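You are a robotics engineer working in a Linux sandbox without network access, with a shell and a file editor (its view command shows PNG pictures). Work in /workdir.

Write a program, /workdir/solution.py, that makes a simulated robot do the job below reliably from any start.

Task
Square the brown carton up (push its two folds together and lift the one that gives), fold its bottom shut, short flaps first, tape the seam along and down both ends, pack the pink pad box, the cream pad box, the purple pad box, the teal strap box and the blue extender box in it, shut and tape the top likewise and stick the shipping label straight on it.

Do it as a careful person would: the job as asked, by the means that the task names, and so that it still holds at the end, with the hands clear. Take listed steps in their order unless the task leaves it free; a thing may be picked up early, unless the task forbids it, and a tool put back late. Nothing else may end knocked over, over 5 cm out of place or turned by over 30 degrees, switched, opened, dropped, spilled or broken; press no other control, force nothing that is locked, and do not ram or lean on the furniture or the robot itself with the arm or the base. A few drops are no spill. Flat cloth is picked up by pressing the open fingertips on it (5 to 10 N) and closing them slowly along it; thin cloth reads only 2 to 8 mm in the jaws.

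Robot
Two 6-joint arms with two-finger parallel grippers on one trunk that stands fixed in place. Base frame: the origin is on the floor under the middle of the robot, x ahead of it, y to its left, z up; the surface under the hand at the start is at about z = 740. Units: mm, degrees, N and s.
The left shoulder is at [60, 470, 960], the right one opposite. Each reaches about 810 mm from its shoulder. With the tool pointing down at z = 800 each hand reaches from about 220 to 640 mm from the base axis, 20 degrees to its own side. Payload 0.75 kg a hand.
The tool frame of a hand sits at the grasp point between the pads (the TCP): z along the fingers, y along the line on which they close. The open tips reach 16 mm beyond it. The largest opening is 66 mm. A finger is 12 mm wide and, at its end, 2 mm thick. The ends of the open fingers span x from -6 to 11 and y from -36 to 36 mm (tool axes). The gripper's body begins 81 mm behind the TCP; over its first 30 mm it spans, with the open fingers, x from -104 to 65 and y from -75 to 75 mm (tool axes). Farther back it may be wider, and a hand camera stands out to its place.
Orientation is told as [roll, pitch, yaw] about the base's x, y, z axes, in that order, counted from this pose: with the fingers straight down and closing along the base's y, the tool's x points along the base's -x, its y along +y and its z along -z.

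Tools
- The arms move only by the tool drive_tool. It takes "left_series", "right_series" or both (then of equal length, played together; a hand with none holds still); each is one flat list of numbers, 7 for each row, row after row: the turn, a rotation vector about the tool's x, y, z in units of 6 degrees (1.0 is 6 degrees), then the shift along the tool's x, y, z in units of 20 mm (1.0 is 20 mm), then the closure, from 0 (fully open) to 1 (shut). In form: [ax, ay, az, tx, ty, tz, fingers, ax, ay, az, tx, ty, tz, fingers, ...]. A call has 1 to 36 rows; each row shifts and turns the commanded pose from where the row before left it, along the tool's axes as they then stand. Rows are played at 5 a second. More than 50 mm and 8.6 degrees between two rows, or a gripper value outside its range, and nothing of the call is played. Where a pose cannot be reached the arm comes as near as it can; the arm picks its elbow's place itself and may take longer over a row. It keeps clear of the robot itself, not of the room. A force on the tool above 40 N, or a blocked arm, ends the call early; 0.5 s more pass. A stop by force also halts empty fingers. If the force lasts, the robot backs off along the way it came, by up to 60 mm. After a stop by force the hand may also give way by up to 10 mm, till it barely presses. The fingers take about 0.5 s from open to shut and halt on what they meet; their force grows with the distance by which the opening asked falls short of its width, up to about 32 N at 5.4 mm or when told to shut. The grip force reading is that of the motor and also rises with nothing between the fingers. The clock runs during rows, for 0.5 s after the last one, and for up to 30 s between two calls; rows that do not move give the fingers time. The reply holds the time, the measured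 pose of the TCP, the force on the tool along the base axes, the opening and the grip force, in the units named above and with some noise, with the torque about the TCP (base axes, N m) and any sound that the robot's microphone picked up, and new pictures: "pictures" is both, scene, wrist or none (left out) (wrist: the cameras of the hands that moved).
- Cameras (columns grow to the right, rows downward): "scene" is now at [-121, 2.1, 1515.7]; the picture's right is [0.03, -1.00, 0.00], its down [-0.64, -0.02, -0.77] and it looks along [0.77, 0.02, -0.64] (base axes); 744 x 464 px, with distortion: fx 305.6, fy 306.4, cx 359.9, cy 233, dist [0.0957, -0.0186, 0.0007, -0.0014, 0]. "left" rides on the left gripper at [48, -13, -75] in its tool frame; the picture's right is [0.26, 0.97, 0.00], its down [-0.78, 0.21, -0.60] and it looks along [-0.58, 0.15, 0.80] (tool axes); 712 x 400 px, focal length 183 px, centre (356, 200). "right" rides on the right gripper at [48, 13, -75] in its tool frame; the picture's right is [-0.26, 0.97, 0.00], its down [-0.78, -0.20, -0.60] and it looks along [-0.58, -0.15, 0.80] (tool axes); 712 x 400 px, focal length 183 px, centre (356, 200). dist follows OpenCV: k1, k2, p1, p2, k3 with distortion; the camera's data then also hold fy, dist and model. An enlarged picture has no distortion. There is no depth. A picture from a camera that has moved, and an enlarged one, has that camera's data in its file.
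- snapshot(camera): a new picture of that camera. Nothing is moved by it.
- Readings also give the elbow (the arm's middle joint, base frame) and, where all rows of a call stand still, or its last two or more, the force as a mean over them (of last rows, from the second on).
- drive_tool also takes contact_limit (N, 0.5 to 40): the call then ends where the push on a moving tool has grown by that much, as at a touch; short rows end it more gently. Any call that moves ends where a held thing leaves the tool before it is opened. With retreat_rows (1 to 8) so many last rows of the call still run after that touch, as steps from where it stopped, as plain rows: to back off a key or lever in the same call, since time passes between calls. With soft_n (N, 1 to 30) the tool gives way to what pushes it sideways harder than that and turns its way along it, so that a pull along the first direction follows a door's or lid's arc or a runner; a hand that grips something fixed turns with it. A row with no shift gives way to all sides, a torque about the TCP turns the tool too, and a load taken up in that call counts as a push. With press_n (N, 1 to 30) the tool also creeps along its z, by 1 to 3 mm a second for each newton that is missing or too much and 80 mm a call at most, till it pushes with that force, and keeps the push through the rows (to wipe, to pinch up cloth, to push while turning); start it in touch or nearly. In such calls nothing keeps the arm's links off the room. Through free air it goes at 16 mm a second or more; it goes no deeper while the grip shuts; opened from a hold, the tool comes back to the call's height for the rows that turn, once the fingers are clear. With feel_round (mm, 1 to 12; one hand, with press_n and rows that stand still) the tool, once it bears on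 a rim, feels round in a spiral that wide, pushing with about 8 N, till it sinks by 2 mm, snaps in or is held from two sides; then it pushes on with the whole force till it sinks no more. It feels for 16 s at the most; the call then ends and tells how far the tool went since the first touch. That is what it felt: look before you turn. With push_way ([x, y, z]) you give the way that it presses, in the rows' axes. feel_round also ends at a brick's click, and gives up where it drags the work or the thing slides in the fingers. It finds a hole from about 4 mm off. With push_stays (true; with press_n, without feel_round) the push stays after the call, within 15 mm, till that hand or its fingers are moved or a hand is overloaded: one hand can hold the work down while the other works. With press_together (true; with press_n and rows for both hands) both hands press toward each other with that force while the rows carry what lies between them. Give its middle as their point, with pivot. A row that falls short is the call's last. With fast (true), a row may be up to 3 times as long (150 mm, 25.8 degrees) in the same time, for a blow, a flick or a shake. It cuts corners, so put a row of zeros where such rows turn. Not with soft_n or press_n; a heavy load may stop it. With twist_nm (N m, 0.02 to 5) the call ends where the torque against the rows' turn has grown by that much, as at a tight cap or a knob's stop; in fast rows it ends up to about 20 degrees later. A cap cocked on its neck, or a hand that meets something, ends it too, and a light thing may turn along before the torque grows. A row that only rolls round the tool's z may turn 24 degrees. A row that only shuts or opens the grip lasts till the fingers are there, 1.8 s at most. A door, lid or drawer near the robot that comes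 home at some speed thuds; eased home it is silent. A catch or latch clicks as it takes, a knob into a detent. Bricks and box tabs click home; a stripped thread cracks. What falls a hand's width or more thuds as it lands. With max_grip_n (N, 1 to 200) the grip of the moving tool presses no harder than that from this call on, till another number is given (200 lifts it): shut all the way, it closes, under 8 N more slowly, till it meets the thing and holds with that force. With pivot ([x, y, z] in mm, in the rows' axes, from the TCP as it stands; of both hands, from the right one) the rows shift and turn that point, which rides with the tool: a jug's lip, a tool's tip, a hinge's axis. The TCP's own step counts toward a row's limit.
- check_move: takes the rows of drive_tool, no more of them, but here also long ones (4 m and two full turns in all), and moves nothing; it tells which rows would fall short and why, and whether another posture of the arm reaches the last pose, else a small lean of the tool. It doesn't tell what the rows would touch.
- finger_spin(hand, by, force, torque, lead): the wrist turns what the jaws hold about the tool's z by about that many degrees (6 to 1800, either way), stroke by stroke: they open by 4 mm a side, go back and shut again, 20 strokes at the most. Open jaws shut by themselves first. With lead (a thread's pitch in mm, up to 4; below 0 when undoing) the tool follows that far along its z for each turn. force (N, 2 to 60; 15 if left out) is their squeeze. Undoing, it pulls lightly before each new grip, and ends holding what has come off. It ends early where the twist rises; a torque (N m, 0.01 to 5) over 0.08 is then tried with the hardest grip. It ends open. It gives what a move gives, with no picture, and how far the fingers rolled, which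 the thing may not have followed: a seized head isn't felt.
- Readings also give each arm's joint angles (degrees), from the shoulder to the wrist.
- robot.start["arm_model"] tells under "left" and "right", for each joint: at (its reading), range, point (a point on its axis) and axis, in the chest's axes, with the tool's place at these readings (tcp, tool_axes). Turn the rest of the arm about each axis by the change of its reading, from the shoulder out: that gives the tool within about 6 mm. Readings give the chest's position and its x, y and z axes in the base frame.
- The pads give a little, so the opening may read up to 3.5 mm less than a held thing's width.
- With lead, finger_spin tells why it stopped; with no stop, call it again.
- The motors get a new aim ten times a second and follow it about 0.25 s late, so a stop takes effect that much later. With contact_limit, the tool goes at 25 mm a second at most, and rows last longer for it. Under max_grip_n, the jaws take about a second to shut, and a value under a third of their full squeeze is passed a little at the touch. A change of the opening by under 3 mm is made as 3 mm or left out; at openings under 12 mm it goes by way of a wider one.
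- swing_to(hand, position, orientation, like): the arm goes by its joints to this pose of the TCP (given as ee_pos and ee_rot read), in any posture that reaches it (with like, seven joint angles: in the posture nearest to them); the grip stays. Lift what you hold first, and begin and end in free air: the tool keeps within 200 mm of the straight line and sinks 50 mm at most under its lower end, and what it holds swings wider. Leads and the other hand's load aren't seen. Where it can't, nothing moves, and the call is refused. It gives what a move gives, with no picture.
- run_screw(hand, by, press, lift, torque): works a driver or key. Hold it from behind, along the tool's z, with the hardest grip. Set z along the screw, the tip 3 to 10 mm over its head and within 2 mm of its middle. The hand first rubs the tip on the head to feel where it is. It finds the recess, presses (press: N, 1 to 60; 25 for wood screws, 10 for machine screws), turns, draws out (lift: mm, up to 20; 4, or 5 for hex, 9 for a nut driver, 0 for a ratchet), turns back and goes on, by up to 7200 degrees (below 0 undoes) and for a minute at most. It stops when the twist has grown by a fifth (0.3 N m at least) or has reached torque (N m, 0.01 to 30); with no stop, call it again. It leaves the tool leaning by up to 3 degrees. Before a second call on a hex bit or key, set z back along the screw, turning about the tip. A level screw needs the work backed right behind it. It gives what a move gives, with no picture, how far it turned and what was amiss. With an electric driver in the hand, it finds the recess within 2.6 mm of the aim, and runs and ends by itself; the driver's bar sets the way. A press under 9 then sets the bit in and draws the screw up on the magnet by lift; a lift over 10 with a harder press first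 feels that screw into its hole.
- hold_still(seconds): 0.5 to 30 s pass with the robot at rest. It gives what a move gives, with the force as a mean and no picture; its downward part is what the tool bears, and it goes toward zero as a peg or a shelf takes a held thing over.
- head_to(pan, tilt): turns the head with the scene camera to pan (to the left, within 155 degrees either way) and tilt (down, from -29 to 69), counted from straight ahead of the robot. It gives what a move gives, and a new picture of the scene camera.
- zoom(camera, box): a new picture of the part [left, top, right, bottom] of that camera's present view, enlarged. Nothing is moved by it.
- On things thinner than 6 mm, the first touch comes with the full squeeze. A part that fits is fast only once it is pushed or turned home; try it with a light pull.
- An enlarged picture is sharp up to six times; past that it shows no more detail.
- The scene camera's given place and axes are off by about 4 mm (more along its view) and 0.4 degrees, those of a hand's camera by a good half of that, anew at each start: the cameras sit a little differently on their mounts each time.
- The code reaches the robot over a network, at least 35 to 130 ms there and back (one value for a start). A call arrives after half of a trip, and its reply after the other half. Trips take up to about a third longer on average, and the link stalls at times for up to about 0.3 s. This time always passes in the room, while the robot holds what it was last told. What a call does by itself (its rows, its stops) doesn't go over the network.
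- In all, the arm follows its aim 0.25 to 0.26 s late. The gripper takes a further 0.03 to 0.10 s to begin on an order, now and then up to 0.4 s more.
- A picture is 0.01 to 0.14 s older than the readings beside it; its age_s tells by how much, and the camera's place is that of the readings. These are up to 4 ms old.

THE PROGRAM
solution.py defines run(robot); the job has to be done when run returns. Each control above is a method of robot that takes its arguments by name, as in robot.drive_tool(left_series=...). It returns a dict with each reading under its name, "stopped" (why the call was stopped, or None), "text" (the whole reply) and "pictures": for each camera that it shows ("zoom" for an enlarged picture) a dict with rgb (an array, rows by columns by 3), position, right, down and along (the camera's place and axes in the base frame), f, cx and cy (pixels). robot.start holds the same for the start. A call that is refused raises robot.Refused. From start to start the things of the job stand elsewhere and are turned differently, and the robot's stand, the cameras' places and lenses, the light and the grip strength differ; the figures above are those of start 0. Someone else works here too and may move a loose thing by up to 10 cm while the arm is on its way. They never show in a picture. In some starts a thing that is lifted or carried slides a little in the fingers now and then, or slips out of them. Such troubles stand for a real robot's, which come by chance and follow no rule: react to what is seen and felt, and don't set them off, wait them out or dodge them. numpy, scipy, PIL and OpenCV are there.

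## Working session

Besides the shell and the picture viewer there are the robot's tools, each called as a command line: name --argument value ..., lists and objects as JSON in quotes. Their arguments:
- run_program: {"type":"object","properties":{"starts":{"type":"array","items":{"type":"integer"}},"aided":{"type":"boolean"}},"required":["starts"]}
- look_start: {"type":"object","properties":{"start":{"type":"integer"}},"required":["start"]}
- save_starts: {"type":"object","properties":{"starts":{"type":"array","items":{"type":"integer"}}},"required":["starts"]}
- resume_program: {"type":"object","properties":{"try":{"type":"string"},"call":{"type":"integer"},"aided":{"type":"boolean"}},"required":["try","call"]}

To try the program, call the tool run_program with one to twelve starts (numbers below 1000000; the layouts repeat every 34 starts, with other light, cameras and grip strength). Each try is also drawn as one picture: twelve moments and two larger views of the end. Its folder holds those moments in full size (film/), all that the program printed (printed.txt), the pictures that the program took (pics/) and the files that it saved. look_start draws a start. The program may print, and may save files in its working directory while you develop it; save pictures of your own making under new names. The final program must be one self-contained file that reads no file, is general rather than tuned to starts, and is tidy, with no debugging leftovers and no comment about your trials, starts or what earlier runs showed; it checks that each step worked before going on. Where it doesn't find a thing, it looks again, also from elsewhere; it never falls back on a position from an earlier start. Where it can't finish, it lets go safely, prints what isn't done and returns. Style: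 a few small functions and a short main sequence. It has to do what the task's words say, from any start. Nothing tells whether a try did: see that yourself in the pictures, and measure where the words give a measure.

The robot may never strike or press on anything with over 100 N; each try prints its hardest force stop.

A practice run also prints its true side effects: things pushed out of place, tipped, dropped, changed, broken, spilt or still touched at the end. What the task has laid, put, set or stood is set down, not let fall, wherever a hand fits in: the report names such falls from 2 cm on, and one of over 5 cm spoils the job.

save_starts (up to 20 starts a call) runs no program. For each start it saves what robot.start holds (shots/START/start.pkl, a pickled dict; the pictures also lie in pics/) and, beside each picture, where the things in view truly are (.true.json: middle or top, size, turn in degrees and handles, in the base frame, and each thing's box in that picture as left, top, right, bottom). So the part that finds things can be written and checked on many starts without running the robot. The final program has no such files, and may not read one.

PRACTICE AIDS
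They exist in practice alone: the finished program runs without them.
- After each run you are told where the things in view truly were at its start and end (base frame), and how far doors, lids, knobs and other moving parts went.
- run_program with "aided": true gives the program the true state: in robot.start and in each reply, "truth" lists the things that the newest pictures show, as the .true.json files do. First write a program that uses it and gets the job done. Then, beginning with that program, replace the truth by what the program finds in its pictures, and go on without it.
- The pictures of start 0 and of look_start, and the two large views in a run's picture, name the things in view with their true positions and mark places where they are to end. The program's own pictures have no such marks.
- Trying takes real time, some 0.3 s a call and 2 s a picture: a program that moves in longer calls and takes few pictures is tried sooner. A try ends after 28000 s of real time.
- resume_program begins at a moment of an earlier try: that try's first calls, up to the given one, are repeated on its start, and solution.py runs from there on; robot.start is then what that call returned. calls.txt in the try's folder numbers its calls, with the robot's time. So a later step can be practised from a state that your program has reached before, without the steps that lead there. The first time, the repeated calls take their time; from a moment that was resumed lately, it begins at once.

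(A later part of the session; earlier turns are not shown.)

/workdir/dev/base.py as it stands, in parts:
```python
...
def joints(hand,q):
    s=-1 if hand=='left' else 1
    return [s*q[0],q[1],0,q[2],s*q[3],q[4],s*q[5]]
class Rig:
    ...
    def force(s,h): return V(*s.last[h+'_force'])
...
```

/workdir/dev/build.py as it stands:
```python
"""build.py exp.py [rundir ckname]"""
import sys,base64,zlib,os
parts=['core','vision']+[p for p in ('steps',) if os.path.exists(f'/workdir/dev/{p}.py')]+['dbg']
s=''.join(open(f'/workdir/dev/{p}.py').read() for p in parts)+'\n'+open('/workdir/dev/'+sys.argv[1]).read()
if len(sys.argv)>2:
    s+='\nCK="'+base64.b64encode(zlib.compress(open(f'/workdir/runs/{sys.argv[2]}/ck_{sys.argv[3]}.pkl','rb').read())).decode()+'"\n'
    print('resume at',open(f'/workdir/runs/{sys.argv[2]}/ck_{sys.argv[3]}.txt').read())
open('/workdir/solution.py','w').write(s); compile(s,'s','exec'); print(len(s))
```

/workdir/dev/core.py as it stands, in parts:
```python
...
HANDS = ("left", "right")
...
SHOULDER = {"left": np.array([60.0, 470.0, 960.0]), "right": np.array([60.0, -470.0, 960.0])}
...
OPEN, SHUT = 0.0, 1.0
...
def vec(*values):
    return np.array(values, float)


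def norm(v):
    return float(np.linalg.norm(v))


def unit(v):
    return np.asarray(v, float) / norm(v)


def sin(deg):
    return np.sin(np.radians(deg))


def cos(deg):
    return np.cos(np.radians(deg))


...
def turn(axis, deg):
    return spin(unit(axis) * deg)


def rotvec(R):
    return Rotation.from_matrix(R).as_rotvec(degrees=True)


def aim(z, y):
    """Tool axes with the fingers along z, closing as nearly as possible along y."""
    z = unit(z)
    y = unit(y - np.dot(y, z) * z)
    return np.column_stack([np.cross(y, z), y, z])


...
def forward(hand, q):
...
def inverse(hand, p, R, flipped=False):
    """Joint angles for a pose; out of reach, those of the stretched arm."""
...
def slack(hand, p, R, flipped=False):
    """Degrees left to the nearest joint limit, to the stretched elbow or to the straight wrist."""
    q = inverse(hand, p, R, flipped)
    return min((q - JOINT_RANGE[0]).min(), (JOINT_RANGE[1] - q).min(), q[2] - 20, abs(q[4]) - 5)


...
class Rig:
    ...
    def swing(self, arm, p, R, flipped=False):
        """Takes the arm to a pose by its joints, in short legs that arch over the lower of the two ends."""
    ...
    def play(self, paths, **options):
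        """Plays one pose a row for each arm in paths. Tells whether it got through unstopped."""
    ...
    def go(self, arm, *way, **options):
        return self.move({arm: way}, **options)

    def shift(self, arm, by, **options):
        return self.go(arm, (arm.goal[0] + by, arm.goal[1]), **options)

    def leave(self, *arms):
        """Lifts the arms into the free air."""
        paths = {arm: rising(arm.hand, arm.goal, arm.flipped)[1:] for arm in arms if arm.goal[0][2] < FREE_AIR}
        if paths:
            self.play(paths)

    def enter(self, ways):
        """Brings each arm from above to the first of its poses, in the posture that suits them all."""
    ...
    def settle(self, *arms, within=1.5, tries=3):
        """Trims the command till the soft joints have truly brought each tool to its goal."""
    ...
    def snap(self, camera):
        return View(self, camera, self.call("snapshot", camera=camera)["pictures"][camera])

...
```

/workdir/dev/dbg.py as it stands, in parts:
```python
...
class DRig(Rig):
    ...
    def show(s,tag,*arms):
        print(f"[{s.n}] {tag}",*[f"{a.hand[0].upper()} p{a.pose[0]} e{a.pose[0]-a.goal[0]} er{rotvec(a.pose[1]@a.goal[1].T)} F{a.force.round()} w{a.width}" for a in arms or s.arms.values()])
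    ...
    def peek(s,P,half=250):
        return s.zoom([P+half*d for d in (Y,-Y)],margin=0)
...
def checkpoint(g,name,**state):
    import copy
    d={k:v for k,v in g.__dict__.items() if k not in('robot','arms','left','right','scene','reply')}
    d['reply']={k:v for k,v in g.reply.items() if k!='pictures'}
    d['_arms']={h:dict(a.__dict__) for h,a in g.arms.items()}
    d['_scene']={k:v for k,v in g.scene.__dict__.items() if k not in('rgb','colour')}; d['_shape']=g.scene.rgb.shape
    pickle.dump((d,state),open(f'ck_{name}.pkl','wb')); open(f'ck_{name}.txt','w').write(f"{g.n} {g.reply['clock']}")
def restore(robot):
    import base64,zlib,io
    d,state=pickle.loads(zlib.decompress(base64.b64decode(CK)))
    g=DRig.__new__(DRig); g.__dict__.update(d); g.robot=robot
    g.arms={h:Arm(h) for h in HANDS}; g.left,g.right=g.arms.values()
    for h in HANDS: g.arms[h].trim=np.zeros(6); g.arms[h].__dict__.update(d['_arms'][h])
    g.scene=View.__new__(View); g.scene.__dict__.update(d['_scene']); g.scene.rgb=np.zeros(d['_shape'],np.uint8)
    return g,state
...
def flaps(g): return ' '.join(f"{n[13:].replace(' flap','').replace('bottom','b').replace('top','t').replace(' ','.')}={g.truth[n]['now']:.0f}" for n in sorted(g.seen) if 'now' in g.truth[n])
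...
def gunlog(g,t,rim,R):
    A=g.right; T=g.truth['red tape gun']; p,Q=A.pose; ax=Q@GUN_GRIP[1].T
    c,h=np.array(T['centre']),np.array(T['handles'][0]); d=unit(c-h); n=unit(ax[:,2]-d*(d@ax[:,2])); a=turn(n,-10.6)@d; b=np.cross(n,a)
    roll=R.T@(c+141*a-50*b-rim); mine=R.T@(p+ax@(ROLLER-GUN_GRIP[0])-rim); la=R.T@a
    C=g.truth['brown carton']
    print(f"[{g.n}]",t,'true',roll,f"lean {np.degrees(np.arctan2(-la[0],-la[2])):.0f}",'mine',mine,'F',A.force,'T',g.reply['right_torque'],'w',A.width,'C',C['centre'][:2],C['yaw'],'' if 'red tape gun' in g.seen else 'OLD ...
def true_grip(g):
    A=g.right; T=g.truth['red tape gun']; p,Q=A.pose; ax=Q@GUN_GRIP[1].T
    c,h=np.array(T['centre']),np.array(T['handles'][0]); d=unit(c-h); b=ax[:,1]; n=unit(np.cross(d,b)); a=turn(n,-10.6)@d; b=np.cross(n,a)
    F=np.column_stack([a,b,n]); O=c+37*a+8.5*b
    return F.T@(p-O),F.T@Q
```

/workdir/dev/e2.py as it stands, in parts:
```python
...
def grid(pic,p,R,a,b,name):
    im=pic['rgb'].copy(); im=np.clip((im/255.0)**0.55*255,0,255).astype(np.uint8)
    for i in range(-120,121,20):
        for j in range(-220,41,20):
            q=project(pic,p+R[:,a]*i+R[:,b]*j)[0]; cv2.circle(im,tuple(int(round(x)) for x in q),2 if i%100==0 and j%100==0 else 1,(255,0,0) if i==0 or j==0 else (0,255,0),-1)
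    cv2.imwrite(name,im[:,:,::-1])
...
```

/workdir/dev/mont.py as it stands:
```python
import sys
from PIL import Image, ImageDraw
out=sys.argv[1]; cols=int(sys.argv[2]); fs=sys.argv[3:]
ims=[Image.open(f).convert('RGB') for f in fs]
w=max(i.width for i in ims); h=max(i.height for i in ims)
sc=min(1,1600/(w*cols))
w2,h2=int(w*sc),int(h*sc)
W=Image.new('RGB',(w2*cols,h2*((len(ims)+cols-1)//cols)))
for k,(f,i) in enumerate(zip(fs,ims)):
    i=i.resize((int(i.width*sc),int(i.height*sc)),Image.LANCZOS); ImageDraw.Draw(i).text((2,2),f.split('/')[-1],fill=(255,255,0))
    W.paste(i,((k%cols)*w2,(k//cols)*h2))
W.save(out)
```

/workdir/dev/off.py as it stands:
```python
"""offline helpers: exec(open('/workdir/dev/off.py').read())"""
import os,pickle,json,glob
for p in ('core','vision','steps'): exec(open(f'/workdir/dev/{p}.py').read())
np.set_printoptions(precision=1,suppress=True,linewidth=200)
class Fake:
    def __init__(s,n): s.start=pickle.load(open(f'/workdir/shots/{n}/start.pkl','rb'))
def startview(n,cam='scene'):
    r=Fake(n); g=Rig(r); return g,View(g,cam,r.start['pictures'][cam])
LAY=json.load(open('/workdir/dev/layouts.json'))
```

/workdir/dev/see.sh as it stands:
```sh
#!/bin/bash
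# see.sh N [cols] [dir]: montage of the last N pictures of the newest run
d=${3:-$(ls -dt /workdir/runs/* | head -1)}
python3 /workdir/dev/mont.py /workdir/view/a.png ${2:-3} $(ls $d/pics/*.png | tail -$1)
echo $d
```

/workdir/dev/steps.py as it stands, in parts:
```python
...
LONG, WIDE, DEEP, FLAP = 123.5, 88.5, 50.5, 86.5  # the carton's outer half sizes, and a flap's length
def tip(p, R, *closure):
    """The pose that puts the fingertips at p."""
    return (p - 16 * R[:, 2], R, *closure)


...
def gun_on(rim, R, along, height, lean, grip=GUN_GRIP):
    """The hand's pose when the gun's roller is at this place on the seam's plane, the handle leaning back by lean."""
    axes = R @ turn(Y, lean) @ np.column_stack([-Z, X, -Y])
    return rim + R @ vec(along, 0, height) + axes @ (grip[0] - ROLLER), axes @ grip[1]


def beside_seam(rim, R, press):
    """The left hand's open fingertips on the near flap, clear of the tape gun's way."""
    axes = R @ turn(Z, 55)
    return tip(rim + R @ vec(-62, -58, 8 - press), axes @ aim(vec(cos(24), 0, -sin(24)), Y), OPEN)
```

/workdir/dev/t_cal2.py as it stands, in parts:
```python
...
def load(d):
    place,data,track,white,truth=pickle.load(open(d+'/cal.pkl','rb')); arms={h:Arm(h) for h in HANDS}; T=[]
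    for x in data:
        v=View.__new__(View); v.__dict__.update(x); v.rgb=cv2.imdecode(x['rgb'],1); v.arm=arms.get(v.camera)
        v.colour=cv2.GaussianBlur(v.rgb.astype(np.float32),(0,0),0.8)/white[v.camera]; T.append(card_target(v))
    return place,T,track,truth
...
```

```bash
cd /workdir && cat > /tmp/t.py <<'E'
exec(open('/workdir/dev/off.py').read())
np.set_printoptions(precision=2)
def jac(h,q):
    p,R=forward(h,q); return np.array([np.r_[(forward(h,q+d)[0]-p)/1000,np.radians(rotvec(forward(h,q+d)[1]@R.T))]/np.radians(.01) for d in np.eye(6)*.01])
def lever(h,q):
    f=lambda q:(lambda p,R:p[2]-100*R[2,2])(*forward(h,q))
    return np.array([f(q)-f(q+d) for d in np.eye(6)*.01])/np.radians(.01)/1000
for d in ('runs/011_start3','runs/011_start6'):
  data=pickle.load(open(d+'/fr.pkl','rb'))
  for h in HANDS:
    D=[x for x in data if x[0]==h]; E=np.array([x[2]-x[1][-1] for x in D]); G=np.array([lever(h,x[2]) for x in D])
    tau=np.array([jac(h,x[2])@np.r_[x[3],x[4]] for x in D])
    for j in range(6):
        A=np.c_[tau[:,j],G[:,j],np.ones(len(D))]; co=np.linalg.lstsq(A,E[:,j],rcond=1e-4)[0]
        print(d[-6:],h,j,'deg/Nm,grav,const',co,'res',(E[:,j]-A@co).std().round(3),'tau std',tau[:,j].std().round(2))
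E
python3 /tmp/t.py
```

```text
start3 left 0 deg/Nm,grav,const [-0.02  0.   -0.15] res 0.255 tau std 2.31
start3 left 1 deg/Nm,grav,const [0.41 0.34 0.71] res 1.018 tau std 1.23
start3 left 2 deg/Nm,grav,const [0.15 0.71 0.31] res 0.464 tau std 3.6
start3 left 3 deg/Nm,grav,const [0.03 3.53 0.13] res 0.289 tau std 0.77
start3 left 4 deg/Nm,grav,const [-0.03  4.84 -0.02] res 0.366 tau std 3.08
start3 left 5 deg/Nm,grav,const [ 3.86 -0.   -0.06] res 0.321 tau std 0.04
start3 right 0 deg/Nm,grav,const [-0.   0.  -0.1] res 0.273 tau std 1.09
start3 right 1 deg/Nm,grav,const [ 0.39 -1.37  1.05] res 0.766 tau std 1.01
start3 right 2 deg/Nm,grav,const [0.15 0.16 0.25] res 0.312 tau std 3.42
start3 right 3 deg/Nm,grav,const [0.02 5.45 0.01] res 0.285 tau std 0.67
start3 right 4 deg/Nm,grav,const [-0.01  4.01  0.13] res 0.338 tau std 1.96
start3 right 5 deg/Nm,grav,const [0.97 0.   0.09] res 0.362 tau std 0.04
start6 left 0 deg/Nm,grav,const [-0.02  0.   -0.14] res 0.265 tau std 2.31
start6 left 1 deg/Nm,grav,const [0.28 0.57 0.63] res 1.107 tau std 1.22
start6 left 2 deg/Nm,grav,const [ 0.19 -0.72  0.73] res 0.519 tau std 3.68
start6 left 3 deg/Nm,grav,const [0.01 4.01 0.09] res 0.28 tau std 0.79
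start6 left 4 deg/Nm,grav,const [-0.05  8.59  0.05] res 0.368 tau std 3.07
start6 left 5 deg/Nm,grav,const [ 2.87  0.   -0.07] res 0.354 tau std 0.04
start6 right 0 deg/Nm,grav,const [-0.02  0.   -0.09] res 0.314 tau std 0.86
start6 right 1 deg/Nm,grav,const [0.43 0.28 0.52] res 0.719 tau std 0.89
start6 right 2 deg/Nm,grav,const [ 0.17 -0.31  0.38] res 0.278 tau std 2.6
start6 right 3 deg/Nm,grav,const [0.09 4.61 0.03] res 0.232 tau std 0.52
start6 right 4 deg/Nm,grav,const [-0.    4.44  0.12] res 0.284 tau std 1.61
start6 right 5 deg/Nm,grav,const [1.53 0.   0.1 ] res 0.36 tau std 0.04
```

```bash
cd /workdir
cat > dev/e22.py <<'E'
def run(robot):
    g,st=restore(robot); L=g.left; data=[]
    for k,(P,z,y) in enumerate(((vec(420,105,740),vec(0,0,-1),Y),(vec(330,105,740),vec(0.3,-0.55,-0.8),X),(vec(520,105,740),vec(0.6,0,-0.8),Y))):
        R=aim(z,y); at=lambda d:tip(P+d,R,SHUT)
        g.enter({L:[at(30*Z),at(-30*Z)]}); g.go(L,at(2*Z),step=8); g.settle(L)
        for d in [(0,0,-h) for h in (4,10,16,22,28,34)]+[(x,y,-34) for x,y in ((8,0),(16,0),(0,0),(-16,0),(0,0),(0,10),(0,20),(0,0),(0,-20),(0,0))]+[(0,0,-20),(0,0,-10),(0,0,0)]:
            ok=g.play({L:[at(vec(*d))]*3}); data.append((k,d,L.aimed.copy(),inverse('left',*L.told,L.flipped),L.joints.copy(),L.force,g.reply['left_torque'],L.sense.copy()))
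            if not ok: break
        g.go(L,at(40*Z)); g.leave(L)
    pickle.dump(data,open('k.pkl','wb'))
E
python3 dev/build.py e22.py 012_start6 cal
```

```text
resume at 22 24.9
37063
```

resume_program --try "012_start6" --call 22

```text
start 6: the program ran to its end; ended at 69 s after 30 calls; force stops 3, the hardest at 40 N; side effects: none; picture: runs/042_start6/film.png
truly, at the start (base frame, mm): brown carton middle [420.0, -65.0, 742.0], turned -90.0 degrees; pink pad box middle [493.0, 284.0, 767.0], turned 3.0 degrees; brown carton inside top [375.0, -65.0, 828.0], turned -90.0 degrees; cream pad box middle [348.0, 282.0, 767.0], turned -2.0 degrees; purple pad box middle [538.0, 198.0, 767.0], turned 1.0 degrees; teal strap box middle [415.0, 197.0, 764.0], turned 4.0 degrees; blue extender box middle [303.0, 196.0, 764.0], turned -3.0 degrees; shipping label middle [654.0, -275.0, 815.0], turned -90.0 degrees; goods board middle [423.0, 240.0, 744.0], turned -89.0 degrees; brown carton left bottom flap middle [330.0, -30.0, 749.0], turned to 0.0 degrees (shut 90.0, open 0.0); brown carton front bottom flap middle [326.0, -65.0, 742.0], turned to 0.0 degrees (shut 90.0, open 0.0); brown carton left wall middle [420.0, -30.0, 749.0], turned to 2.0 degrees (shut 90.0, open 0.0); brown carton back bottom flap middle [326.0, -235.0, 752.0], turned to 0.0 degrees (shut 90.0, open 0.0); brown carton back wall middle [420.0, -235.0, 752.0], turned to 178.0 degrees (shut 90.0, open 0.0); brown carton left top flap middle [510.0, -30.0, 749.0], turned to 0.0 degrees (shut 90.0, open 0.0); brown carton front top flap middle [514.0, -65.0, 742.0], turned to 0.0 degrees (shut 90.0, open 0.0)
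truly, at the end (base frame, mm): pink pad box middle [493.0, 284.0, 767.0], turned 3.0 degrees; brown carton inside top [375.0, -65.0, 828.0], turned -90.0 degrees; cream pad box middle [348.0, 282.0, 767.0], turned -2.0 degrees; purple pad box middle [539.0, 198.0, 767.0], turned 1.0 degrees; teal strap box middle [416.0, 197.0, 764.0], turned 4.0 degrees; blue extender box middle [304.0, 196.0, 764.0], turned -3.0 degrees; shipping label middle [654.0, -275.0, 815.0], turned -90.0 degrees; goods board middle [423.0, 240.0, 744.0], turned -89.0 degrees; brown carton back bottom flap middle [326.0, -235.0, 752.0], turned to 0.0 degrees (shut 90.0, open 0.0); red tape gun middle [440.0, -455.0, 769.0], turned 10.0 degrees; brown carton left wall middle [420.0, -30.0, 749.0], turned to 2.0 degrees (shut 90.0, open 0.0); brown carton left top flap middle [510.0, -30.0, 749.0], turned to 0.0 degrees (shut 90.0, open 0.0); brown carton back wall middle [420.0, -235.0, 752.0], turned to 178.0 degrees (shut 90.0, open 0.0); brown carton left bottom flap middle [330.0, -30.0, 749.0], turned to 0.0 degrees (shut 90.0, open 0.0); brown carton front top flap middle [514.0, -65.0, 742.0], turned to 0.0 degrees (shut 90.0, open 0.0)
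truly, parts that move: brown carton left bottom flap turns from 90 (shut) to 0 (open) degrees: 0 at the start, 0 to 0 on the way, 0 at the end; brown carton front bottom flap turns from 90 (shut) to 0 (open) degrees: 0 at the start, 0 to 0 on the way, 0 at the end; brown carton left wall turns from 90 (shut) to 0 (open) degrees: 2 at the start, 2 to 2 on the way, 2 at the end; brown carton back bottom flap turns from 90 (shut) to 0 (open) degrees: 0 at the start, 0 to 0 on the way, 0 at the end; brown carton back wall turns from 90 (shut) to 0 (open) degrees: 178 at the start, 178 to 178 on the way, 178 at the end; brown carton left top flap turns from 90 (shut) to 0 (open) degrees: 0 at the start, 0 to 0 on the way, 0 at the end; brown carton front top flap turns from 90 (shut) to 0 (open) degrees: 0 at the start, 0 to 0 on the way, 0 at the end; brown carton back top flap turns from 90 (shut) to 0 (open) degrees: 0 at the start, 0 to 0 on the way, 0 at the end
  ! 29 ['stopped in row 3 (left hand): the force on the tool passed its limit at 40 N (the readings are from after the stop); the commanded pose is now the measured one']
  ! 39 ['stopped in row 3 (left hand): the force on the tool passed its limit at 40 N (the readings are from after the stop); the commanded pose is now the measured one']
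  ! 50 ['stopped in row 3 (left hand): the force on the tool passed its limit at 40 N (the readings are from after the stop); the commanded pose is now the measured one']
```

```bash
cd /workdir && cat > /tmp/t.py <<'E'
exec(open('/workdir/dev/off.py').read())
np.set_printoptions(precision=2)
D=pickle.load(open(sorted(glob.glob('runs/*/k.pkl'))[-1],'rb'))
def jac(h,q):
    f=lambda q:(lambda p,R:p+16*R[:,2])(*forward(h,q))
    return np.array([(f(q+d)-f(q))/1000/np.radians(.01) for d in np.eye(6)*.01])
for k,d,aimed,told,q,F,T,sense in D:
    if k==1 or d[:2]==(0,0) and d[2] in(-4,-16,-28): print(k,d,'dq',q-aimed,'tau',jac('left',q)@F,'F',F,'dp',(forward('left',q)[0]-forward('left',aimed)[0]).round())
E
python3 /tmp/t.py
```

```text
0 (0, 0, -4) dq [-0.03 -0.56 -0.26  0.05  0.71 -0.04] tau [-0.42 -6.36 -1.94 -0.01  0.95  0.  ] F [-3.6  2.5 14.3] dp [ 1. -1.  6.]
0 (0, 0, -16) dq [0. 0. 0. 0. 0. 0.] tau [-0.44  0.67  0.59 -0.18  0.19  0.  ] F [-1.3  0.1 -0.9] dp [0. 0. 0.]
1 (0, 0, -4) dq [0. 0. 0. 0. 0. 0.] tau [-0.39 -1.52 -0.12  0.04 -0.32  0.  ] F [-1.9  1.3  4.4] dp [0. 0. 0.]
2 (0, 0, -4) dq [ 0.68 -1.6  -0.44  0.55  0.57  0.45] tau [ 4.48 -8.43  0.96  0.47  4.23  0.  ] F [-11.8  19.6  22.5] dp [11.  1. 19.]
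```

```bash
cd /workdir && cat > dev/e22.py <<'E'
def run(robot):
    g,st=restore(robot); L=g.right; data=[]
    for k,(P,z,y) in enumerate(((vec(420,-200,754),vec(0,0,-1),Y),(vec(420,-170,754),vec(0.75,0.1,-0.65),Y),(vec(420,-200,754),vec(0.7,-0.3,-0.6),vec(.4,.9,0)),(vec(480,-130,754),vec(-0.3,0.7,-0.6),vec(-.9,-.4,0)))):
        R=aim(z,y); at=lambda d:tip(P+d,R,SHUT)
        g.enter({L:[at(30*Z),at(-30*Z)]}); g.go(L,at(8*Z),step=8); g.settle(L); F0=L.force
        def rec(d):
            ok=g.play({L:[at(vec(*d))]*3}); data.append((k,d,L.aimed.copy(),inverse('right',*L.told,L.flipped),L.joints.copy(),L.force,g.reply['right_torque'],L.sense.copy())); return ok
        for h in range(-4,60,3):
            if not rec((0,0,-h)) or L.force[2]>22: break
        for x,y in ((5,0),(10,0),(0,0),(-10,0),(0,0),(0,6),(0,12),(0,0),(0,-12),(0,0)):
            if not rec((x,y,-h)): break
        g.go(L,at(40*Z)); g.leave(L)
    pickle.dump(data,open('k.pkl','wb'))
E
python3 dev/build.py e22.py 012_start6 cal
```

```text
resume at 22 24.9
37190
```

resume_program --try "012_start6" --call 22

```text
start 6: the program ran to its end; ended at 160 s after 102 calls; force stops 0; side effects: none; picture: runs/043_start6/film.png
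truly, at the start (base frame, mm): brown carton middle [420.0, -65.0, 742.0], turned -90.0 degrees; pink pad box middle [493.0, 284.0, 767.0], turned 3.0 degrees; brown carton inside top [375.0, -65.0, 828.0], turned -90.0 degrees; cream pad box middle [348.0, 282.0, 767.0], turned -2.0 degrees; purple pad box middle [538.0, 198.0, 767.0], turned 1.0 degrees; teal strap box middle [415.0, 197.0, 764.0], turned 4.0 degrees; blue extender box middle [303.0, 196.0, 764.0], turned -3.0 degrees; shipping label middle [654.0, -275.0, 815.0], turned -90.0 degrees; goods board middle [423.0, 240.0, 744.0], turned -89.0 degrees; brown carton left bottom flap middle [330.0, -30.0, 749.0], turned to 0.0 degrees (shut 90.0, open 0.0); brown carton front bottom flap middle [326.0, -65.0, 742.0], turned to 0.0 degrees (shut 90.0, open 0.0); brown carton left wall middle [420.0, -30.0, 749.0], turned to 2.0 degrees (shut 90.0, open 0.0); brown carton back bottom flap middle [326.0, -235.0, 752.0], turned to 0.0 degrees (shut 90.0, open 0.0); brown carton back wall middle [420.0, -235.0, 752.0], turned to 178.0 degrees (shut 90.0, open 0.0); brown carton left top flap middle [510.0, -30.0, 749.0], turned to 0.0 degrees (shut 90.0, open 0.0); brown carton front top flap middle [514.0, -65.0, 742.0], turned to 0.0 degrees (shut 90.0, open 0.0)
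truly, at the end (base frame, mm): pink pad box middle [493.0, 284.0, 767.0], turned 3.0 degrees; brown carton inside top [374.0, -85.0, 828.0], turned -90.0 degrees; cream pad box middle [348.0, 282.0, 767.0], turned -2.0 degrees; purple pad box middle [538.0, 198.0, 767.0], turned 1.0 degrees; teal strap box middle [415.0, 197.0, 764.0], turned 4.0 degrees; blue extender box middle [303.0, 196.0, 764.0], turned -3.0 degrees; shipping label middle [654.0, -275.0, 815.0], turned -90.0 degrees; brown carton back wall middle [417.0, -256.0, 752.0], turned to 178.0 degrees (shut 90.0, open 0.0); brown carton back bottom flap middle [324.0, -255.0, 752.0], turned to 0.0 degrees (shut 90.0, open 0.0); brown carton back top flap middle [511.0, -256.0, 751.0], turned to 0.4 degrees (shut 90.0, open 0.0); brown carton left wall middle [419.0, -51.0, 749.0], turned to 2.0 degrees (shut 90.0, open 0.0); brown carton right bottom flap middle [327.0, -290.0, 745.0], turned to 0.1 degrees (shut 90.0, open 0.0); brown carton front bottom flap middle [325.0, -85.0, 742.0], turned to 0.1 degrees (shut 90.0, open 0.0); brown carton front top flap middle [512.0, -86.0, 742.0], turned to 0.2 degrees (shut 90.0, open 0.0); brown carton left bottom flap middle [329.0, -50.0, 749.0], turned to 0.0 degrees (shut 90.0, open 0.0); brown carton left top flap middle [509.0, -51.0, 749.0], turned to 0.0 degrees (shut 90.0, open 0.0)
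truly, parts that move: brown carton left bottom flap turns from 90 (shut) to 0 (open) degrees: 0 at the start, 0 to 0 on the way, 0 at the end; brown carton front bottom flap turns from 90 (shut) to 0 (open) degrees: 0 at the start, 0 to 0.1 on the way, 0.1 at the end; brown carton left wall turns from 90 (shut) to 0 (open) degrees: 2 at the start, 2 to 2 on the way, 2 at the end; brown carton back bottom flap turns from 90 (shut) to 0 (open) degrees: 0 at the start, 0 to 0 on the way, 0 at the end; brown carton back wall turns from 90 (shut) to 0 (open) degrees: 178 at the start, 178 to 178 on the way, 178 at the end; brown carton left top flap turns from 90 (shut) to 0 (open) degrees: 0 at the start, 0 to 0 on the way, 0 at the end; brown carton front top flap turns from 90 (shut) to 0 (open) degrees: 0 at the start, 0 to 0.2 on the way, 0.2 at the end; brown carton back top flap turns from 90 (shut) to 0 (open) degrees: 0 at the start, 0 to 0.4 on the way, 0.4 at the end
```

```bash
cd /workdir && cat > /tmp/t.py <<'E'
exec(open('/workdir/dev/off.py').read())
np.set_printoptions(precision=2)
D=pickle.load(open(sorted(glob.glob('runs/*/k.pkl'))[-1],'rb'))
def jac(h,q):
    f=lambda q:(lambda p,R:p+16*R[:,2])(*forward(h,q))
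    return np.array([(f(q+d)-f(q))/1000/np.radians(.01) for d in np.eye(6)*.01])
import matplotlib; matplotlib.use('Agg'); import matplotlib.pyplot as plt
f,ax=plt.subplots(1,5,figsize=(16,3.5))
for k in range(4):
    S=[x for x in D if x[0]==k]; tau=np.array([jac('right',x[4])@x[5] for x in S]); dq=np.array([x[4]-x[2] for x in S])
    for j in range(5): ax[j].plot(tau[:,j],dq[:,j],'.-'); ax[j].grid(True)
    print(k,S[0][4].round(),[(x[1][2],round(x[5][2])) for x in S if x[1][:2]==(0,0)][:14])
plt.tight_layout(); plt.savefig('view/a.png')
E
python3 /tmp/t.py
```

```text
Traceback (most recent call last):
  File "/tmp/t.py", line 7, in <module>
    import matplotlib; matplotlib.use('Agg'); import matplotlib.pyplot as plt
    ^^^^^^^^^^^^^^^^^
ModuleNotFoundError: No module named 'matplotlib'
```

View /workdir/view/a.png

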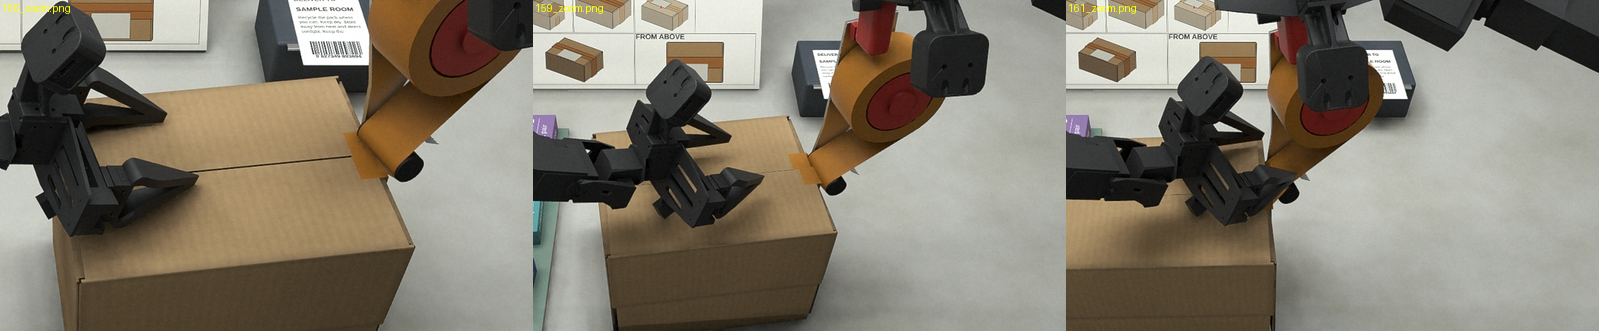

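```bash
cd /workdir && python3 - <<'E'
s=open('/tmp/t.py').read(); s=s[:s.index('import matplotlib')]+'''
for k in range(4):
    S=[x for x in D if x[0]==k]; tau=np.array([jac('right',x[4])@x[5] for x in S]); dq=np.array([x[4]-x[2] for x in S])
    print(k,S[0][4].round(),[(x[1][2],round(x[5][2])) for x in S if x[1][:2]==(0,0)][:12])
    n=[i for i,x in enumerate(S) if x[1][0]!=0][0]
    for j in range(5):
        for name,sl in (('press',slice(2,n)),('all',slice(2,None))):
            if sl.stop and sl.stop<5: continue
            co=np.polyfit(tau[sl,j],dq[sl,j],1); print('   ',j,name,co,'range',np.ptp(tau[sl,j]).round(1),'res',(dq[sl,j]-np.polyval(co,tau[sl,j])).std().round(2),end=' |')
        print()
'''
exec(s)
E
```

```text
0 [37. 36. 95. -0. 51. 35.] [(4, 5), (1, 7), (-2, 13), (-5, 16), (-8, 20), (-11, 24), (-11, 5), (-11, 20), (-11, 6), (-11, 21)]
    0 press [-0.    0.16] range 0.3 res 0.0 |    0 all [0.23 0.03] range 3.8 res 0.09 |
    1 press [0.32 1.39] range 3.3 res 0.08 |    1 all [ 0.02 -1.07] range 3.9 res 0.31 |
    2 press [-0.01 -0.17] range 1.3 res 0.0 |    2 all [ 0.02 -0.37] range 10.8 res 0.22 |
    3 press [ 0.01 -0.04] range 0.1 res 0.0 |    3 all [ 0.42 -0.08] range 1.4 res 0.07 |
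    4 press [0.43 0.16] range 1.6 res 0.07 |    4 all [0.1 0.2] range 7.6 res 0.26 |
1 [ 55.  35. 120.  70. -35. -29.] [(4, 11), (1, 13), (-2, 15), (-5, 16), (-8, 20), (-11, 22), (-11, 10), (-11, 21), (-11, 7), (-11, 21)]
    0 press [-0.07 -0.07] range 0.4 res 0.04 |    0 all [-0.01 -0.04] range 3.7 res 0.11 |
    1 press [0.25 0.54] range 3.2 res 0.05 |    1 all [ 0.   -1.59] range 4.1 res 0.29 |
    2 press [ 0.1  -0.82] range 1.4 res 0.02 |    2 all [-0.02 -1.12] range 4.5 res 0.14 |
    3 press [ 2.39 -0.32] range 0.3 res 0.1 |    3 all [-0.37 -0.97] range 1.2 res 0.26 |
    4 press [ 0.08 -0.6 ] range 0.9 res 0.05 |    4 all [ 0.08 -0.79] range 2.6 res 0.15 |
2 [ 59.  40. 108. -74.  55. 138.] [(4, 11), (1, 14), (-2, 17), (-5, 19), (-8, 21), (-11, 24), (-11, 11), (-11, 23), (-11, 12), (-11, 25)]
    0 press [ 0.   -0.09] range 0.5 res 0.0 |    0 all [-0.02  0.  ] range 4.5 res 0.09 |
    1 press [0.3 0.7] range 3.3 res 0.05 |    1 all [ 0.07 -1.22] range 3.3 res 0.27 |
    2 press [ 0.03 -0.98] range 1.8 res 0.02 |    2 all [-0.04 -1.17] range 5.4 res 0.13 |
    3 press [ 0.57 -0.41] range 0.8 res 0.07 |    3 all [ 0.06 -1.03] range 1.9 res 0.23 |
    4 press [ 0.26 -0.27] range 0.9 res 0.03 |    4 all [0.03 0.76] range 4.2 res 0.19 |
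3 [  21.   57.   70.   57.   71. -125.] [(4, 12), (1, 14), (-2, 15), (-5, 16), (-8, 18), (-11, 20), (-14, 22), (-17, 24), (-17, 13), (-17, 23), (-17, 8), (-17, 26)]
    0 press [0.   0.01] range 0.7 res 0.0 |    0 all [-0.01  0.02] range 5.3 res 0.26 |
    1 press [ 0.17 -0.08] range 5.2 res 0.05 |    1 all [ 0.22 -0.01] range 5.2 res 0.35 |
    2 press [ 0.32 -0.86] range 2.8 res 0.13 |    2 all [-0.04 -1.14] range 7.6 res 0.42 |
    3 press [0.8  0.11] range 1.5 res 0.09 |    3 all [0.25 1.06] range 2.7 res 0.28 |
    4 press [ 0.71 -1.88] range 0.8 res 0.1 |    4 all [0.04 0.59] range 8.0 res 0.16 |
```

```bash
cd /workdir
cat > dev/clear.py <<'E'
"""offline clearance model: boxes (centre, axes, half sizes)"""
def box(p,R,lo,hi): lo,hi=np.array(lo,float),np.array(hi,float); return p+R@((lo+hi)/2),R,(hi-lo)/2
def seg(a,b,r):
    z=unit(b-a); R=aim(z,Y if abs(z[1])<.9 else X); return (a+b)/2,R,vec(r,r,norm(b-a)/2)
def hand_boxes(hand,p,R,w=66,flipped=False,arm=True):
    B={}
    for s in (-1,1):
        for k,(z0,z1,x0,x1,t) in enumerate(((0,16,-6,10,4),(-20,0,-13,15,11),(-40,-20,-21,22,18),(-81,-40,-30,30,25))):
            y=sorted((s*w/2,s*(w/2+t))); B[f'finger{s}{k}']=box(p,R,(x0,y[0],z0),(x1,y[1],z1))
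    B['rail']=box(p,R,(-35,-75,-105),(35,75,-81)); s=1 if hand=='right' else -1
    B['cube']=box(p,R,(36,13*s-14,-92),(65,13*s+14,-63)); B['d405']=box(p,R,(-104,-23,-138),(-35,23,-100)); B['body']=box(p,R,(-35,-35,-215),(35,35,-105))
    if arm:
        q=inverse(hand,p,R,flipped); e=SHOULDER[hand]+turn(Z,q[0])@turn(Y,q[1])@vec(60,0,300)
        B['fore']=seg(e,p-200*R[:,2],30); B['upper']=seg(SHOULDER[hand],e,35)
    return B
def gun_boxes(O,A):
    B={f'roll{k}':box(O,A@turn(Z,k),(-50,-21,-29),(50,21,29)) for k in (0,45,90,135)}
    B['handle']=box(O,A,(-190,-37,-18),(-57,-14,18)); B['roller']=box(O,A,(92,-70,-29),(116,-46,29)); B['nose']=box(O,A,(40,-55,-29),(93,-25,29)); return B
def points(b):
    c,R,h=b; g=[np.linspace(-x,x,max(2,int(x/7)+1)) for x in h]; P=np.array(np.meshgrid(*g)).reshape(3,-1).T
    return P[(np.abs(np.abs(P)-h)<1e-6).any(1)]@R.T+c
def sdf(P,b):
    c,R,h=b; d=np.abs((P-c)@R)-h; return np.linalg.norm(np.maximum(d,0),axis=1)+np.minimum(d.max(1),0)
def gap(A,B):
    best=(1e9,)
    for i,a in A.items():
        Pa=None
        for j,b in B.items():
            if norm(a[0]-b[0])-norm(a[2])-norm(b[2])>best[0]: continue
            if Pa is None: Pa=points(a)
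            d=min(sdf(Pa,b).min(),sdf(points(b),a).min())
            if d<best[0]: best=(round(d),i,j)
    return best
E
echo "exec(open('/workdir/dev/clear.py').read())" >> dev/off.py
cat > /tmp/t.py <<'E'
exec(open('/workdir/dev/off.py').read())
for Lg in (35,50):
  grip=vec(-104,-25.5,-6), aim(vec(sin(Lg),0,-cos(Lg)),Y)
  for W,yaw in (((369,-151),-83),((400,-150),-75),((400,-220),-75)):
    rim=vec(*W,931); R=turn(Z,yaw)
    for diag,tilt,along,across in ((55,24,-62,-58),(55,24,-30,-58),(40,24,-45,-62),(70,24,-45,-55)):
        ax=R@turn(Z,diag); Lp=tip(rim+R@vec(along,across,8),ax@aim(vec(cos(tilt),0,-sin(tilt)),Y))
        LB=hand_boxes('left',*Lp); out=[]
        for gp in ((-30,12,0),(-80,12,0),(-LONG,12,-10),(-LONG-12,-25,-20),(-LONG-12,-45,-40)):
            p,Q=gun_on(rim,R,*gp,grip); A=Q@grip[1].T
            RB={**hand_boxes('right',p,Q,22),**gun_boxes(p-A@grip[0],A)}; out.append(gap(LB,RB))
        print(Lg,W,(diag,along),round(slack('left',*Lp)),round(slack('right',p,Q)),*[f'{d}:{a[:6]}/{b}' for d,a,b in out])
E
python3 /tmp/t.py
```

```text
35 (369, -151) (55, -62) 36 -8 46:finger/roller 6:finger/roller 11:finger/nose 11:d405/d405 -9:fore/fore
35 (369, -151) (55, -30) 30 -8 16:finger/roller 10:finger/roller 22:finger/nose 21:finger/roll0 -13:fore/fore
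35 (369, -151) (40, -45) 27 -8 24:finger/roller 3:finger/roller 10:finger/nose 11:finger/roll0 -18:fore/body
35 (369, -151) (70, -45) 24 -8 35:finger/roller 11:finger/roller 20:finger/nose 29:finger/roll0 -13:body/fore
35 (400, -150) (55, -62) 30 -8 46:finger/roller 6:finger/roller 11:finger/nose 11:d405/d405 -14:fore/body
35 (400, -150) (55, -30) 23 -8 16:finger/roller 10:finger/roller 22:finger/nose 21:finger/roll0 -12:body/fore
35 (400, -150) (40, -45) 33 -8 24:finger/roller 3:finger/roller 10:finger/nose 11:finger/roll0 -19:fore/body
35 (400, -150) (70, -45) 14 -8 35:finger/roller 11:finger/roller 20:finger/nose 29:finger/roll0 -15:body/fore
35 (400, -220) (55, -62) 12 33 46:finger/roller 6:finger/roller 11:finger/nose 11:d405/d405 13:fore/d405
35 (400, -220) (55, -30) -8 33 16:finger/roller 10:finger/roller 22:finger/nose 21:finger/roll0 10:fore/d405
35 (400, -220) (40, -45) 19 33 24:finger/roller 3:finger/roller 10:finger/nose 11:finger/roll0 -12:fore/d405
35 (400, -220) (70, -45) -8 33 35:finger/roller 11:finger/roller 20:finger/nose 29:finger/roll0 23:fore/d405
50 (369, -151) (55, -62) 36 -8 46:finger/roller 6:finger/roller 11:finger/nose 17:finger/nose 10:fore/fore
50 (369, -151) (55, -30) 30 -8 16:finger/roller 10:finger/roller 22:finger/nose 21:finger/roll0 4:fore/fore
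50 (369, -151) (40, -45) 27 -8 24:finger/roller 3:finger/roller 10:finger/nose 11:finger/roll0 2:fore/d405
50 (369, -151) (70, -45) 24 -8 35:finger/roller 11:finger/roller 20:finger/nose 29:finger/roll0 -2:body/fore
50 (400, -150) (55, -62) 30 -8 46:finger/roller 6:finger/roller 11:finger/nose 17:finger/nose 8:body/fore
50 (400, -150) (55, -30) 23 -8 16:finger/roller 10:finger/roller 22:finger/nose 21:finger/roll0 -2:body/fore
50 (400, -150) (40, -45) 33 -8 24:finger/roller 3:finger/roller 10:finger/nose 11:finger/roll0 -7:fore/d405
50 (400, -150) (70, -45) 14 -8 35:finger/roller 11:finger/roller 20:finger/nose 29:finger/roll0 -14:body/fore
50 (400, -220) (55, -62) 12 -8 46:finger/roller 6:finger/roller 11:finger/nose 17:finger/nose -1:body/fore
50 (400, -220) (55, -30) -8 -8 16:finger/roller 10:finger/roller 22:finger/nose 21:finger/roll0 -13:body/fore
50 (400, -220) (40, -45) 19 -8 24:finger/roller 3:finger/roller 10:finger/nose 11:finger/roll0 -4:fore/d405
50 (400, -220) (70, -45) -8 -8 35:finger/roller 11:finger/roller 20:finger/nose 29:finger/roll0 -20:body/upper
```

```bash
cd /workdir && sed -i 's/vec(-62, -58, 8 - press)/vec(-45, -64, 8 - press)/' dev/steps.py && cat > dev/e20.py <<'E'
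def run(robot):
    g,st=restore(robot); L,Rt=g.left,g.right; rim=st['rim']-2*Z; R=st['R']; u=R[:,0]
    grip=true_grip(g); grip=(grip[0]+vec(0,-1.5,-6),grip[1])
    G=lambda *p: gun_on(rim,R,*p,grip)
    log=lambda t: gunlog(g,t,rim,R)
    g.shift(L,-26*Z,step=6); g.show('hold',L); print(flaps(g))
    g.go(Rt,G(LONG+45,30,-20),G(LONG+30,-42,-20),step=20); g.settle(Rt); log('over')
    g.go(Rt,G(LONG-8,-42,-20),step=5); log('wall')
    for h in (-34,-26,-18,-10):
        g.go(Rt,G(LONG-8,h,-20),step=5); log(f'h{h}')
    g.go(Rt,G(LONG+8,0,-20),G(LONG+8,22,-15),G(LONG-25,22,-10),step=6); log('corner')
    g.go(Rt,G(LONG-25,-3,-10),step=5); log('top')
    g.go(Rt,G(30,-3,0),step=8); log('mid')
    S=lambda p: beside_seam(rim,R,p)
    g.shift(L,70*Z); g.shift(L,-110*u)
    pre=(S(-60)[0]-110*u,S(0)[1]); g.swing(L,*pre,False)
    g.go(L,S(-30),S(0),step=20); g.go(L,S(30),step=6); g.show('side',L); g.peek(rim,300)
    checkpoint(g,'side',rim=rim,R=R,grip=grip)
    g.go(Rt,G(-LONG+15,-3,-5),step=8); log('end'); g.peek(rim,300)
    checkpoint(g,'end',rim=rim,R=R,grip=grip)
    for p in ((-LONG-5,5,-10),(-LONG-20,10,-15),(-LONG-18,-5,-20),(-LONG+5,-8,-20),(-LONG+5,-14,-20),(-LONG+5,-20,-20),(-LONG+5,-26,-20),(-LONG+5,-32,-20)):
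        g.go(Rt,G(*p),step=5); log(p)
    g.peek(rim-LONG*u,150); g.snap('left')
E
python3 dev/build.py e20.py 038_start6 gun
```

```text
resume at 103 189.6
38768
```

resume_program --try "038_start6" --call 103 --aided true

```text
start 6: the program ran to its end; ended at 238 s after 34 calls; force stops 0; side effects: order carton front bottom is still touched; order gun is still touched; picture: runs/044_start6/film.png
truly, at the start (base frame, mm): brown carton middle [420.0, -65.0, 742.0], turned -90.0 degrees; pink pad box middle [493.0, 284.0, 767.0], turned 3.0 degrees; brown carton inside top [375.0, -65.0, 828.0], turned -90.0 degrees; cream pad box middle [348.0, 282.0, 767.0], turned -2.0 degrees; purple pad box middle [538.0, 198.0, 767.0], turned 1.0 degrees; teal strap box middle [415.0, 197.0, 764.0], turned 4.0 degrees; blue extender box middle [303.0, 196.0, 764.0], turned -3.0 degrees; shipping label middle [654.0, -275.0, 815.0], turned -90.0 degrees; goods board middle [423.0, 240.0, 744.0], turned -89.0 degrees; brown carton left bottom flap middle [330.0, -30.0, 749.0], turned to 0.0 degrees (shut 90.0, open 0.0); brown carton front bottom flap middle [326.0, -65.0, 742.0], turned to 0.0 degrees (shut 90.0, open 0.0); brown carton left wall middle [420.0, -30.0, 749.0], turned to 2.0 degrees (shut 90.0, open 0.0); brown carton back bottom flap middle [326.0, -235.0, 752.0], turned to 0.0 degrees (shut 90.0, open 0.0); brown carton back wall middle [420.0, -235.0, 752.0], turned to 178.0 degrees (shut 90.0, open 0.0); brown carton left top flap middle [510.0, -30.0, 749.0], turned to 0.0 degrees (shut 90.0, open 0.0); brown carton front top flap middle [514.0, -65.0, 742.0], turned to 0.0 degrees (shut 90.0, open 0.0)
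truly, at the end (base frame, mm): brown carton middle [283.0, -155.0, 876.0], turned -83.0 degrees; pink pad box middle [493.0, 284.0, 767.0], turned 3.0 degrees; brown carton inside top [369.0, -144.0, 921.0], turned -83.0 degrees; cream pad box middle [348.0, 282.0, 767.0], turned -2.0 degrees; purple pad box middle [538.0, 198.0, 767.0], turned 1.0 degrees; teal strap box middle [415.0, 197.0, 764.0], turned 4.0 degrees; blue extender box middle [303.0, 196.0, 764.0], turned -3.0 degrees; shipping label middle [654.0, -275.0, 815.0], turned -90.0 degrees; brown carton front bottom flap middle [326.0, -150.0, 927.0], turned to 90.3 degrees (shut 90.0, open 0.0); brown carton left bottom flap middle [359.0, -68.0, 923.0], turned to 90.0 degrees (shut 90.0, open 0.0); red tape gun middle [348.0, -35.0, 1062.0], turned -99.0 degrees; brown carton left wall middle [354.0, -25.0, 876.0], turned to 88.6 degrees (shut 90.0, open 0.0); brown carton back bottom flap middle [413.0, -143.0, 927.0], turned to 90.3 degrees (shut 90.0, open 0.0); brown carton front top flap middle [282.0, -155.0, 783.0], turned to -0.6 degrees (shut 90.0, open 0.0); brown carton left top flap middle [354.0, -25.0, 786.0], turned to -0.0 degrees (shut 90.0, open 0.0); goods board middle [423.0, 240.0, 744.0], turned -89.0 degrees
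truly, parts that move: brown carton left bottom flap turns from 90 (shut) to 0 (open) degrees: 0 at the start, 0 to 90 on the way, 90 at the end; brown carton front bottom flap turns from 90 (shut) to 0 (open) degrees: 0 at the start, 0 to 90.3 on the way, 90.3 at the end; brown carton left wall turns from 90 (shut) to 0 (open) degrees: 2 at the start, 2 to 88.6 on the way, 88.6 at the end; brown carton back bottom flap turns from 90 (shut) to 0 (open) degrees: 0 at the start, 0 to 90.3 on the way, 90.3 at the end; brown carton back wall turns from 90 (shut) to 0 (open) degrees: 178 at the start, 91.4 to 178 on the way, 91.4 at the end; brown carton left top flap turns from 90 (shut) to 0 (open) degrees: 0 at the start, 0 to 0 on the way, -0 at the end; brown carton front top flap turns from 90 (shut) to 0 (open) degrees: 0 at the start, -0.6 to 1.3 on the way, -0.6 at the end; brown carton right bottom flap turns from 90 (shut) to 0 (open) degrees: 89.7 at the start, 89.7 to 90 on the way, 90 at the end
1.5 -25.3] lean -22 mine [122.9 -50.8 -11.5] F [ -4.2 -13.2 -11. ] T [-0.41, -0.41, 0.06] w 21.6 C [280.0, -155.0] -83.0 
  ! 112 ['heard: rip']
[112] h-18 true [130.6   1.  -18.3] lean -22 mine [122.9 -51.2  -3.4] F [ -6.2 -16.3 -12.3] T [-0.47, -0.35, 0.12] w 21.6 C [280.0, -155.0] -83.0 
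[113] h-10 true [131.6  -1.5 -10.2] lean -23 mine [122.5 -51.6   4. ] F [ -6.1 -16.1 -12.2] T [-0.52, -0.3, 0.16] w 21.6 C [280.0, -155.0] -83.0 
[114] corner true [98.7  1.  21.6] lean -10 mine [ 94.4 -50.6  38. ] F [ -5.5  -5.3 -10.7] T [-0.13, 0.12, -0.13] w 21.6 C [280.0, -155.0] -83.0 
  ! 115 ['heard: rip']
[115] top true [98.4  3.3 12.1] lean -9 mine [ 97.4 -45.4  26.3] F [ 5.   6.2 14.4] T [-0.11, 0.4, -0.11] w 21.6 C [280.0, -155.0] -83.0 
  ! 116 ['heard: rip']
[116] mid true [30.2  3.5 12.2] lean 1 mine [ 31.  -42.4  26.5] F [-4.6 -8.2  4.2] T [-0.02, 0.1, -0.1] w 21.6 C [280.0, -155.0] -83.0 
[124] side L p[ 287.  -113.2  943.1] e[-0.1 -6.  29.6] er[-0.9 -2.8 -1.2] F[-0. -3. 17.] w65.8
  ! 126 ['heard: rip, rip, rip, rip']
[126] end true [-108.5    3.8   11.7] lean -3 mine [-107.7  -42.6   26.7] F [ -4.9 -13.7   0.5] T [0.36, 0.05, 0.2] w 21.6 C [280.0, -155.0] -83.0 
[128] (-128.5, 5, -10) true [-136.8   -8.1    3.6] lean -8 mine [-135.1  -52.7   19.1] F [ -3.5 -10.8  -6.5] T [0.43, 0.01, 0.14] w 21.6 C [280.0, -155.0] -83.0 
  ! 129 ['heard: snap']
[129] (-143.5, 10, -15) true [-142.2  -20.9  -14.2] lean -10 mine [-130.7  -66.3    2.2] F [ 2.6 13.7  5.7] T [0.64, 0.35, -0.03] w 21.9 C [280.0, -155.0] -83.0 
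[130] (-141.5, -5, -20) true [-143.1  -18.6  -15.5] lean -10 mine [-124.   -67.4    0.2] F [-1.4  1.6  9.2] T [0.92, 0.07, 0.19] w 22.3 C [280.0, -155.0] -83.0 
[131] (-118.5, -8, -20) true [-139.1  -17.8   -9. ] lean -9 mine [-117.8  -64.     6.5] F [-3.  -3.6 -4.3] T [1.26, -0.12, 0.08] w 22.8 C [280.0, -155.0] -83.0 
[132] (-118.5, -14, -20) true [-141.7  -14.4  -15. ] lean -9 mine [-118.5  -57.8    0.5] F [-4.8 -7.3  3. ] T [0.87, 0.12, 0.14] w 23.0 C [283.0, -155.0] -83.0 
[133] (-118.5, -20, -20) true [-143.7  -14.   -13.7] lean -8 mine [-118.1  -53.7   -0.3] F [ 1.3 12.6 18.4] T [0.4, 0.28, -0.07] w 23.0 C [283.0, -155.0] -83.0 
[134] (-118.5, -26, -20) true [-141.   -16.   -14.2] lean -10 mine [-118.9  -52.    -0.6] F [-5.3 -8.5 10.4] T [0.32, 0.1, 0.02] w 22.8 C [283.0, -155.0] -83.0 
[135] (-118.5, -32, -20) true [-144.   -16.2  -14. ] lean -9 mine [-121.9  -48.3   -2.1] F [-4.7 -6.2 12.6] T [0.45, -0.35, 0.16] w 22.5 C [283.0, -155.0] -83.0
```

```bash
cd /workdir && dev/see.sh 4 2; tail runs/044*/ck_*.txt
```

```text
/workdir/runs/044_start6
==> runs/044_start6/ck_end.txt <==
127 226.5
==> runs/044_start6/ck_side.txt <==
125 221.8
```

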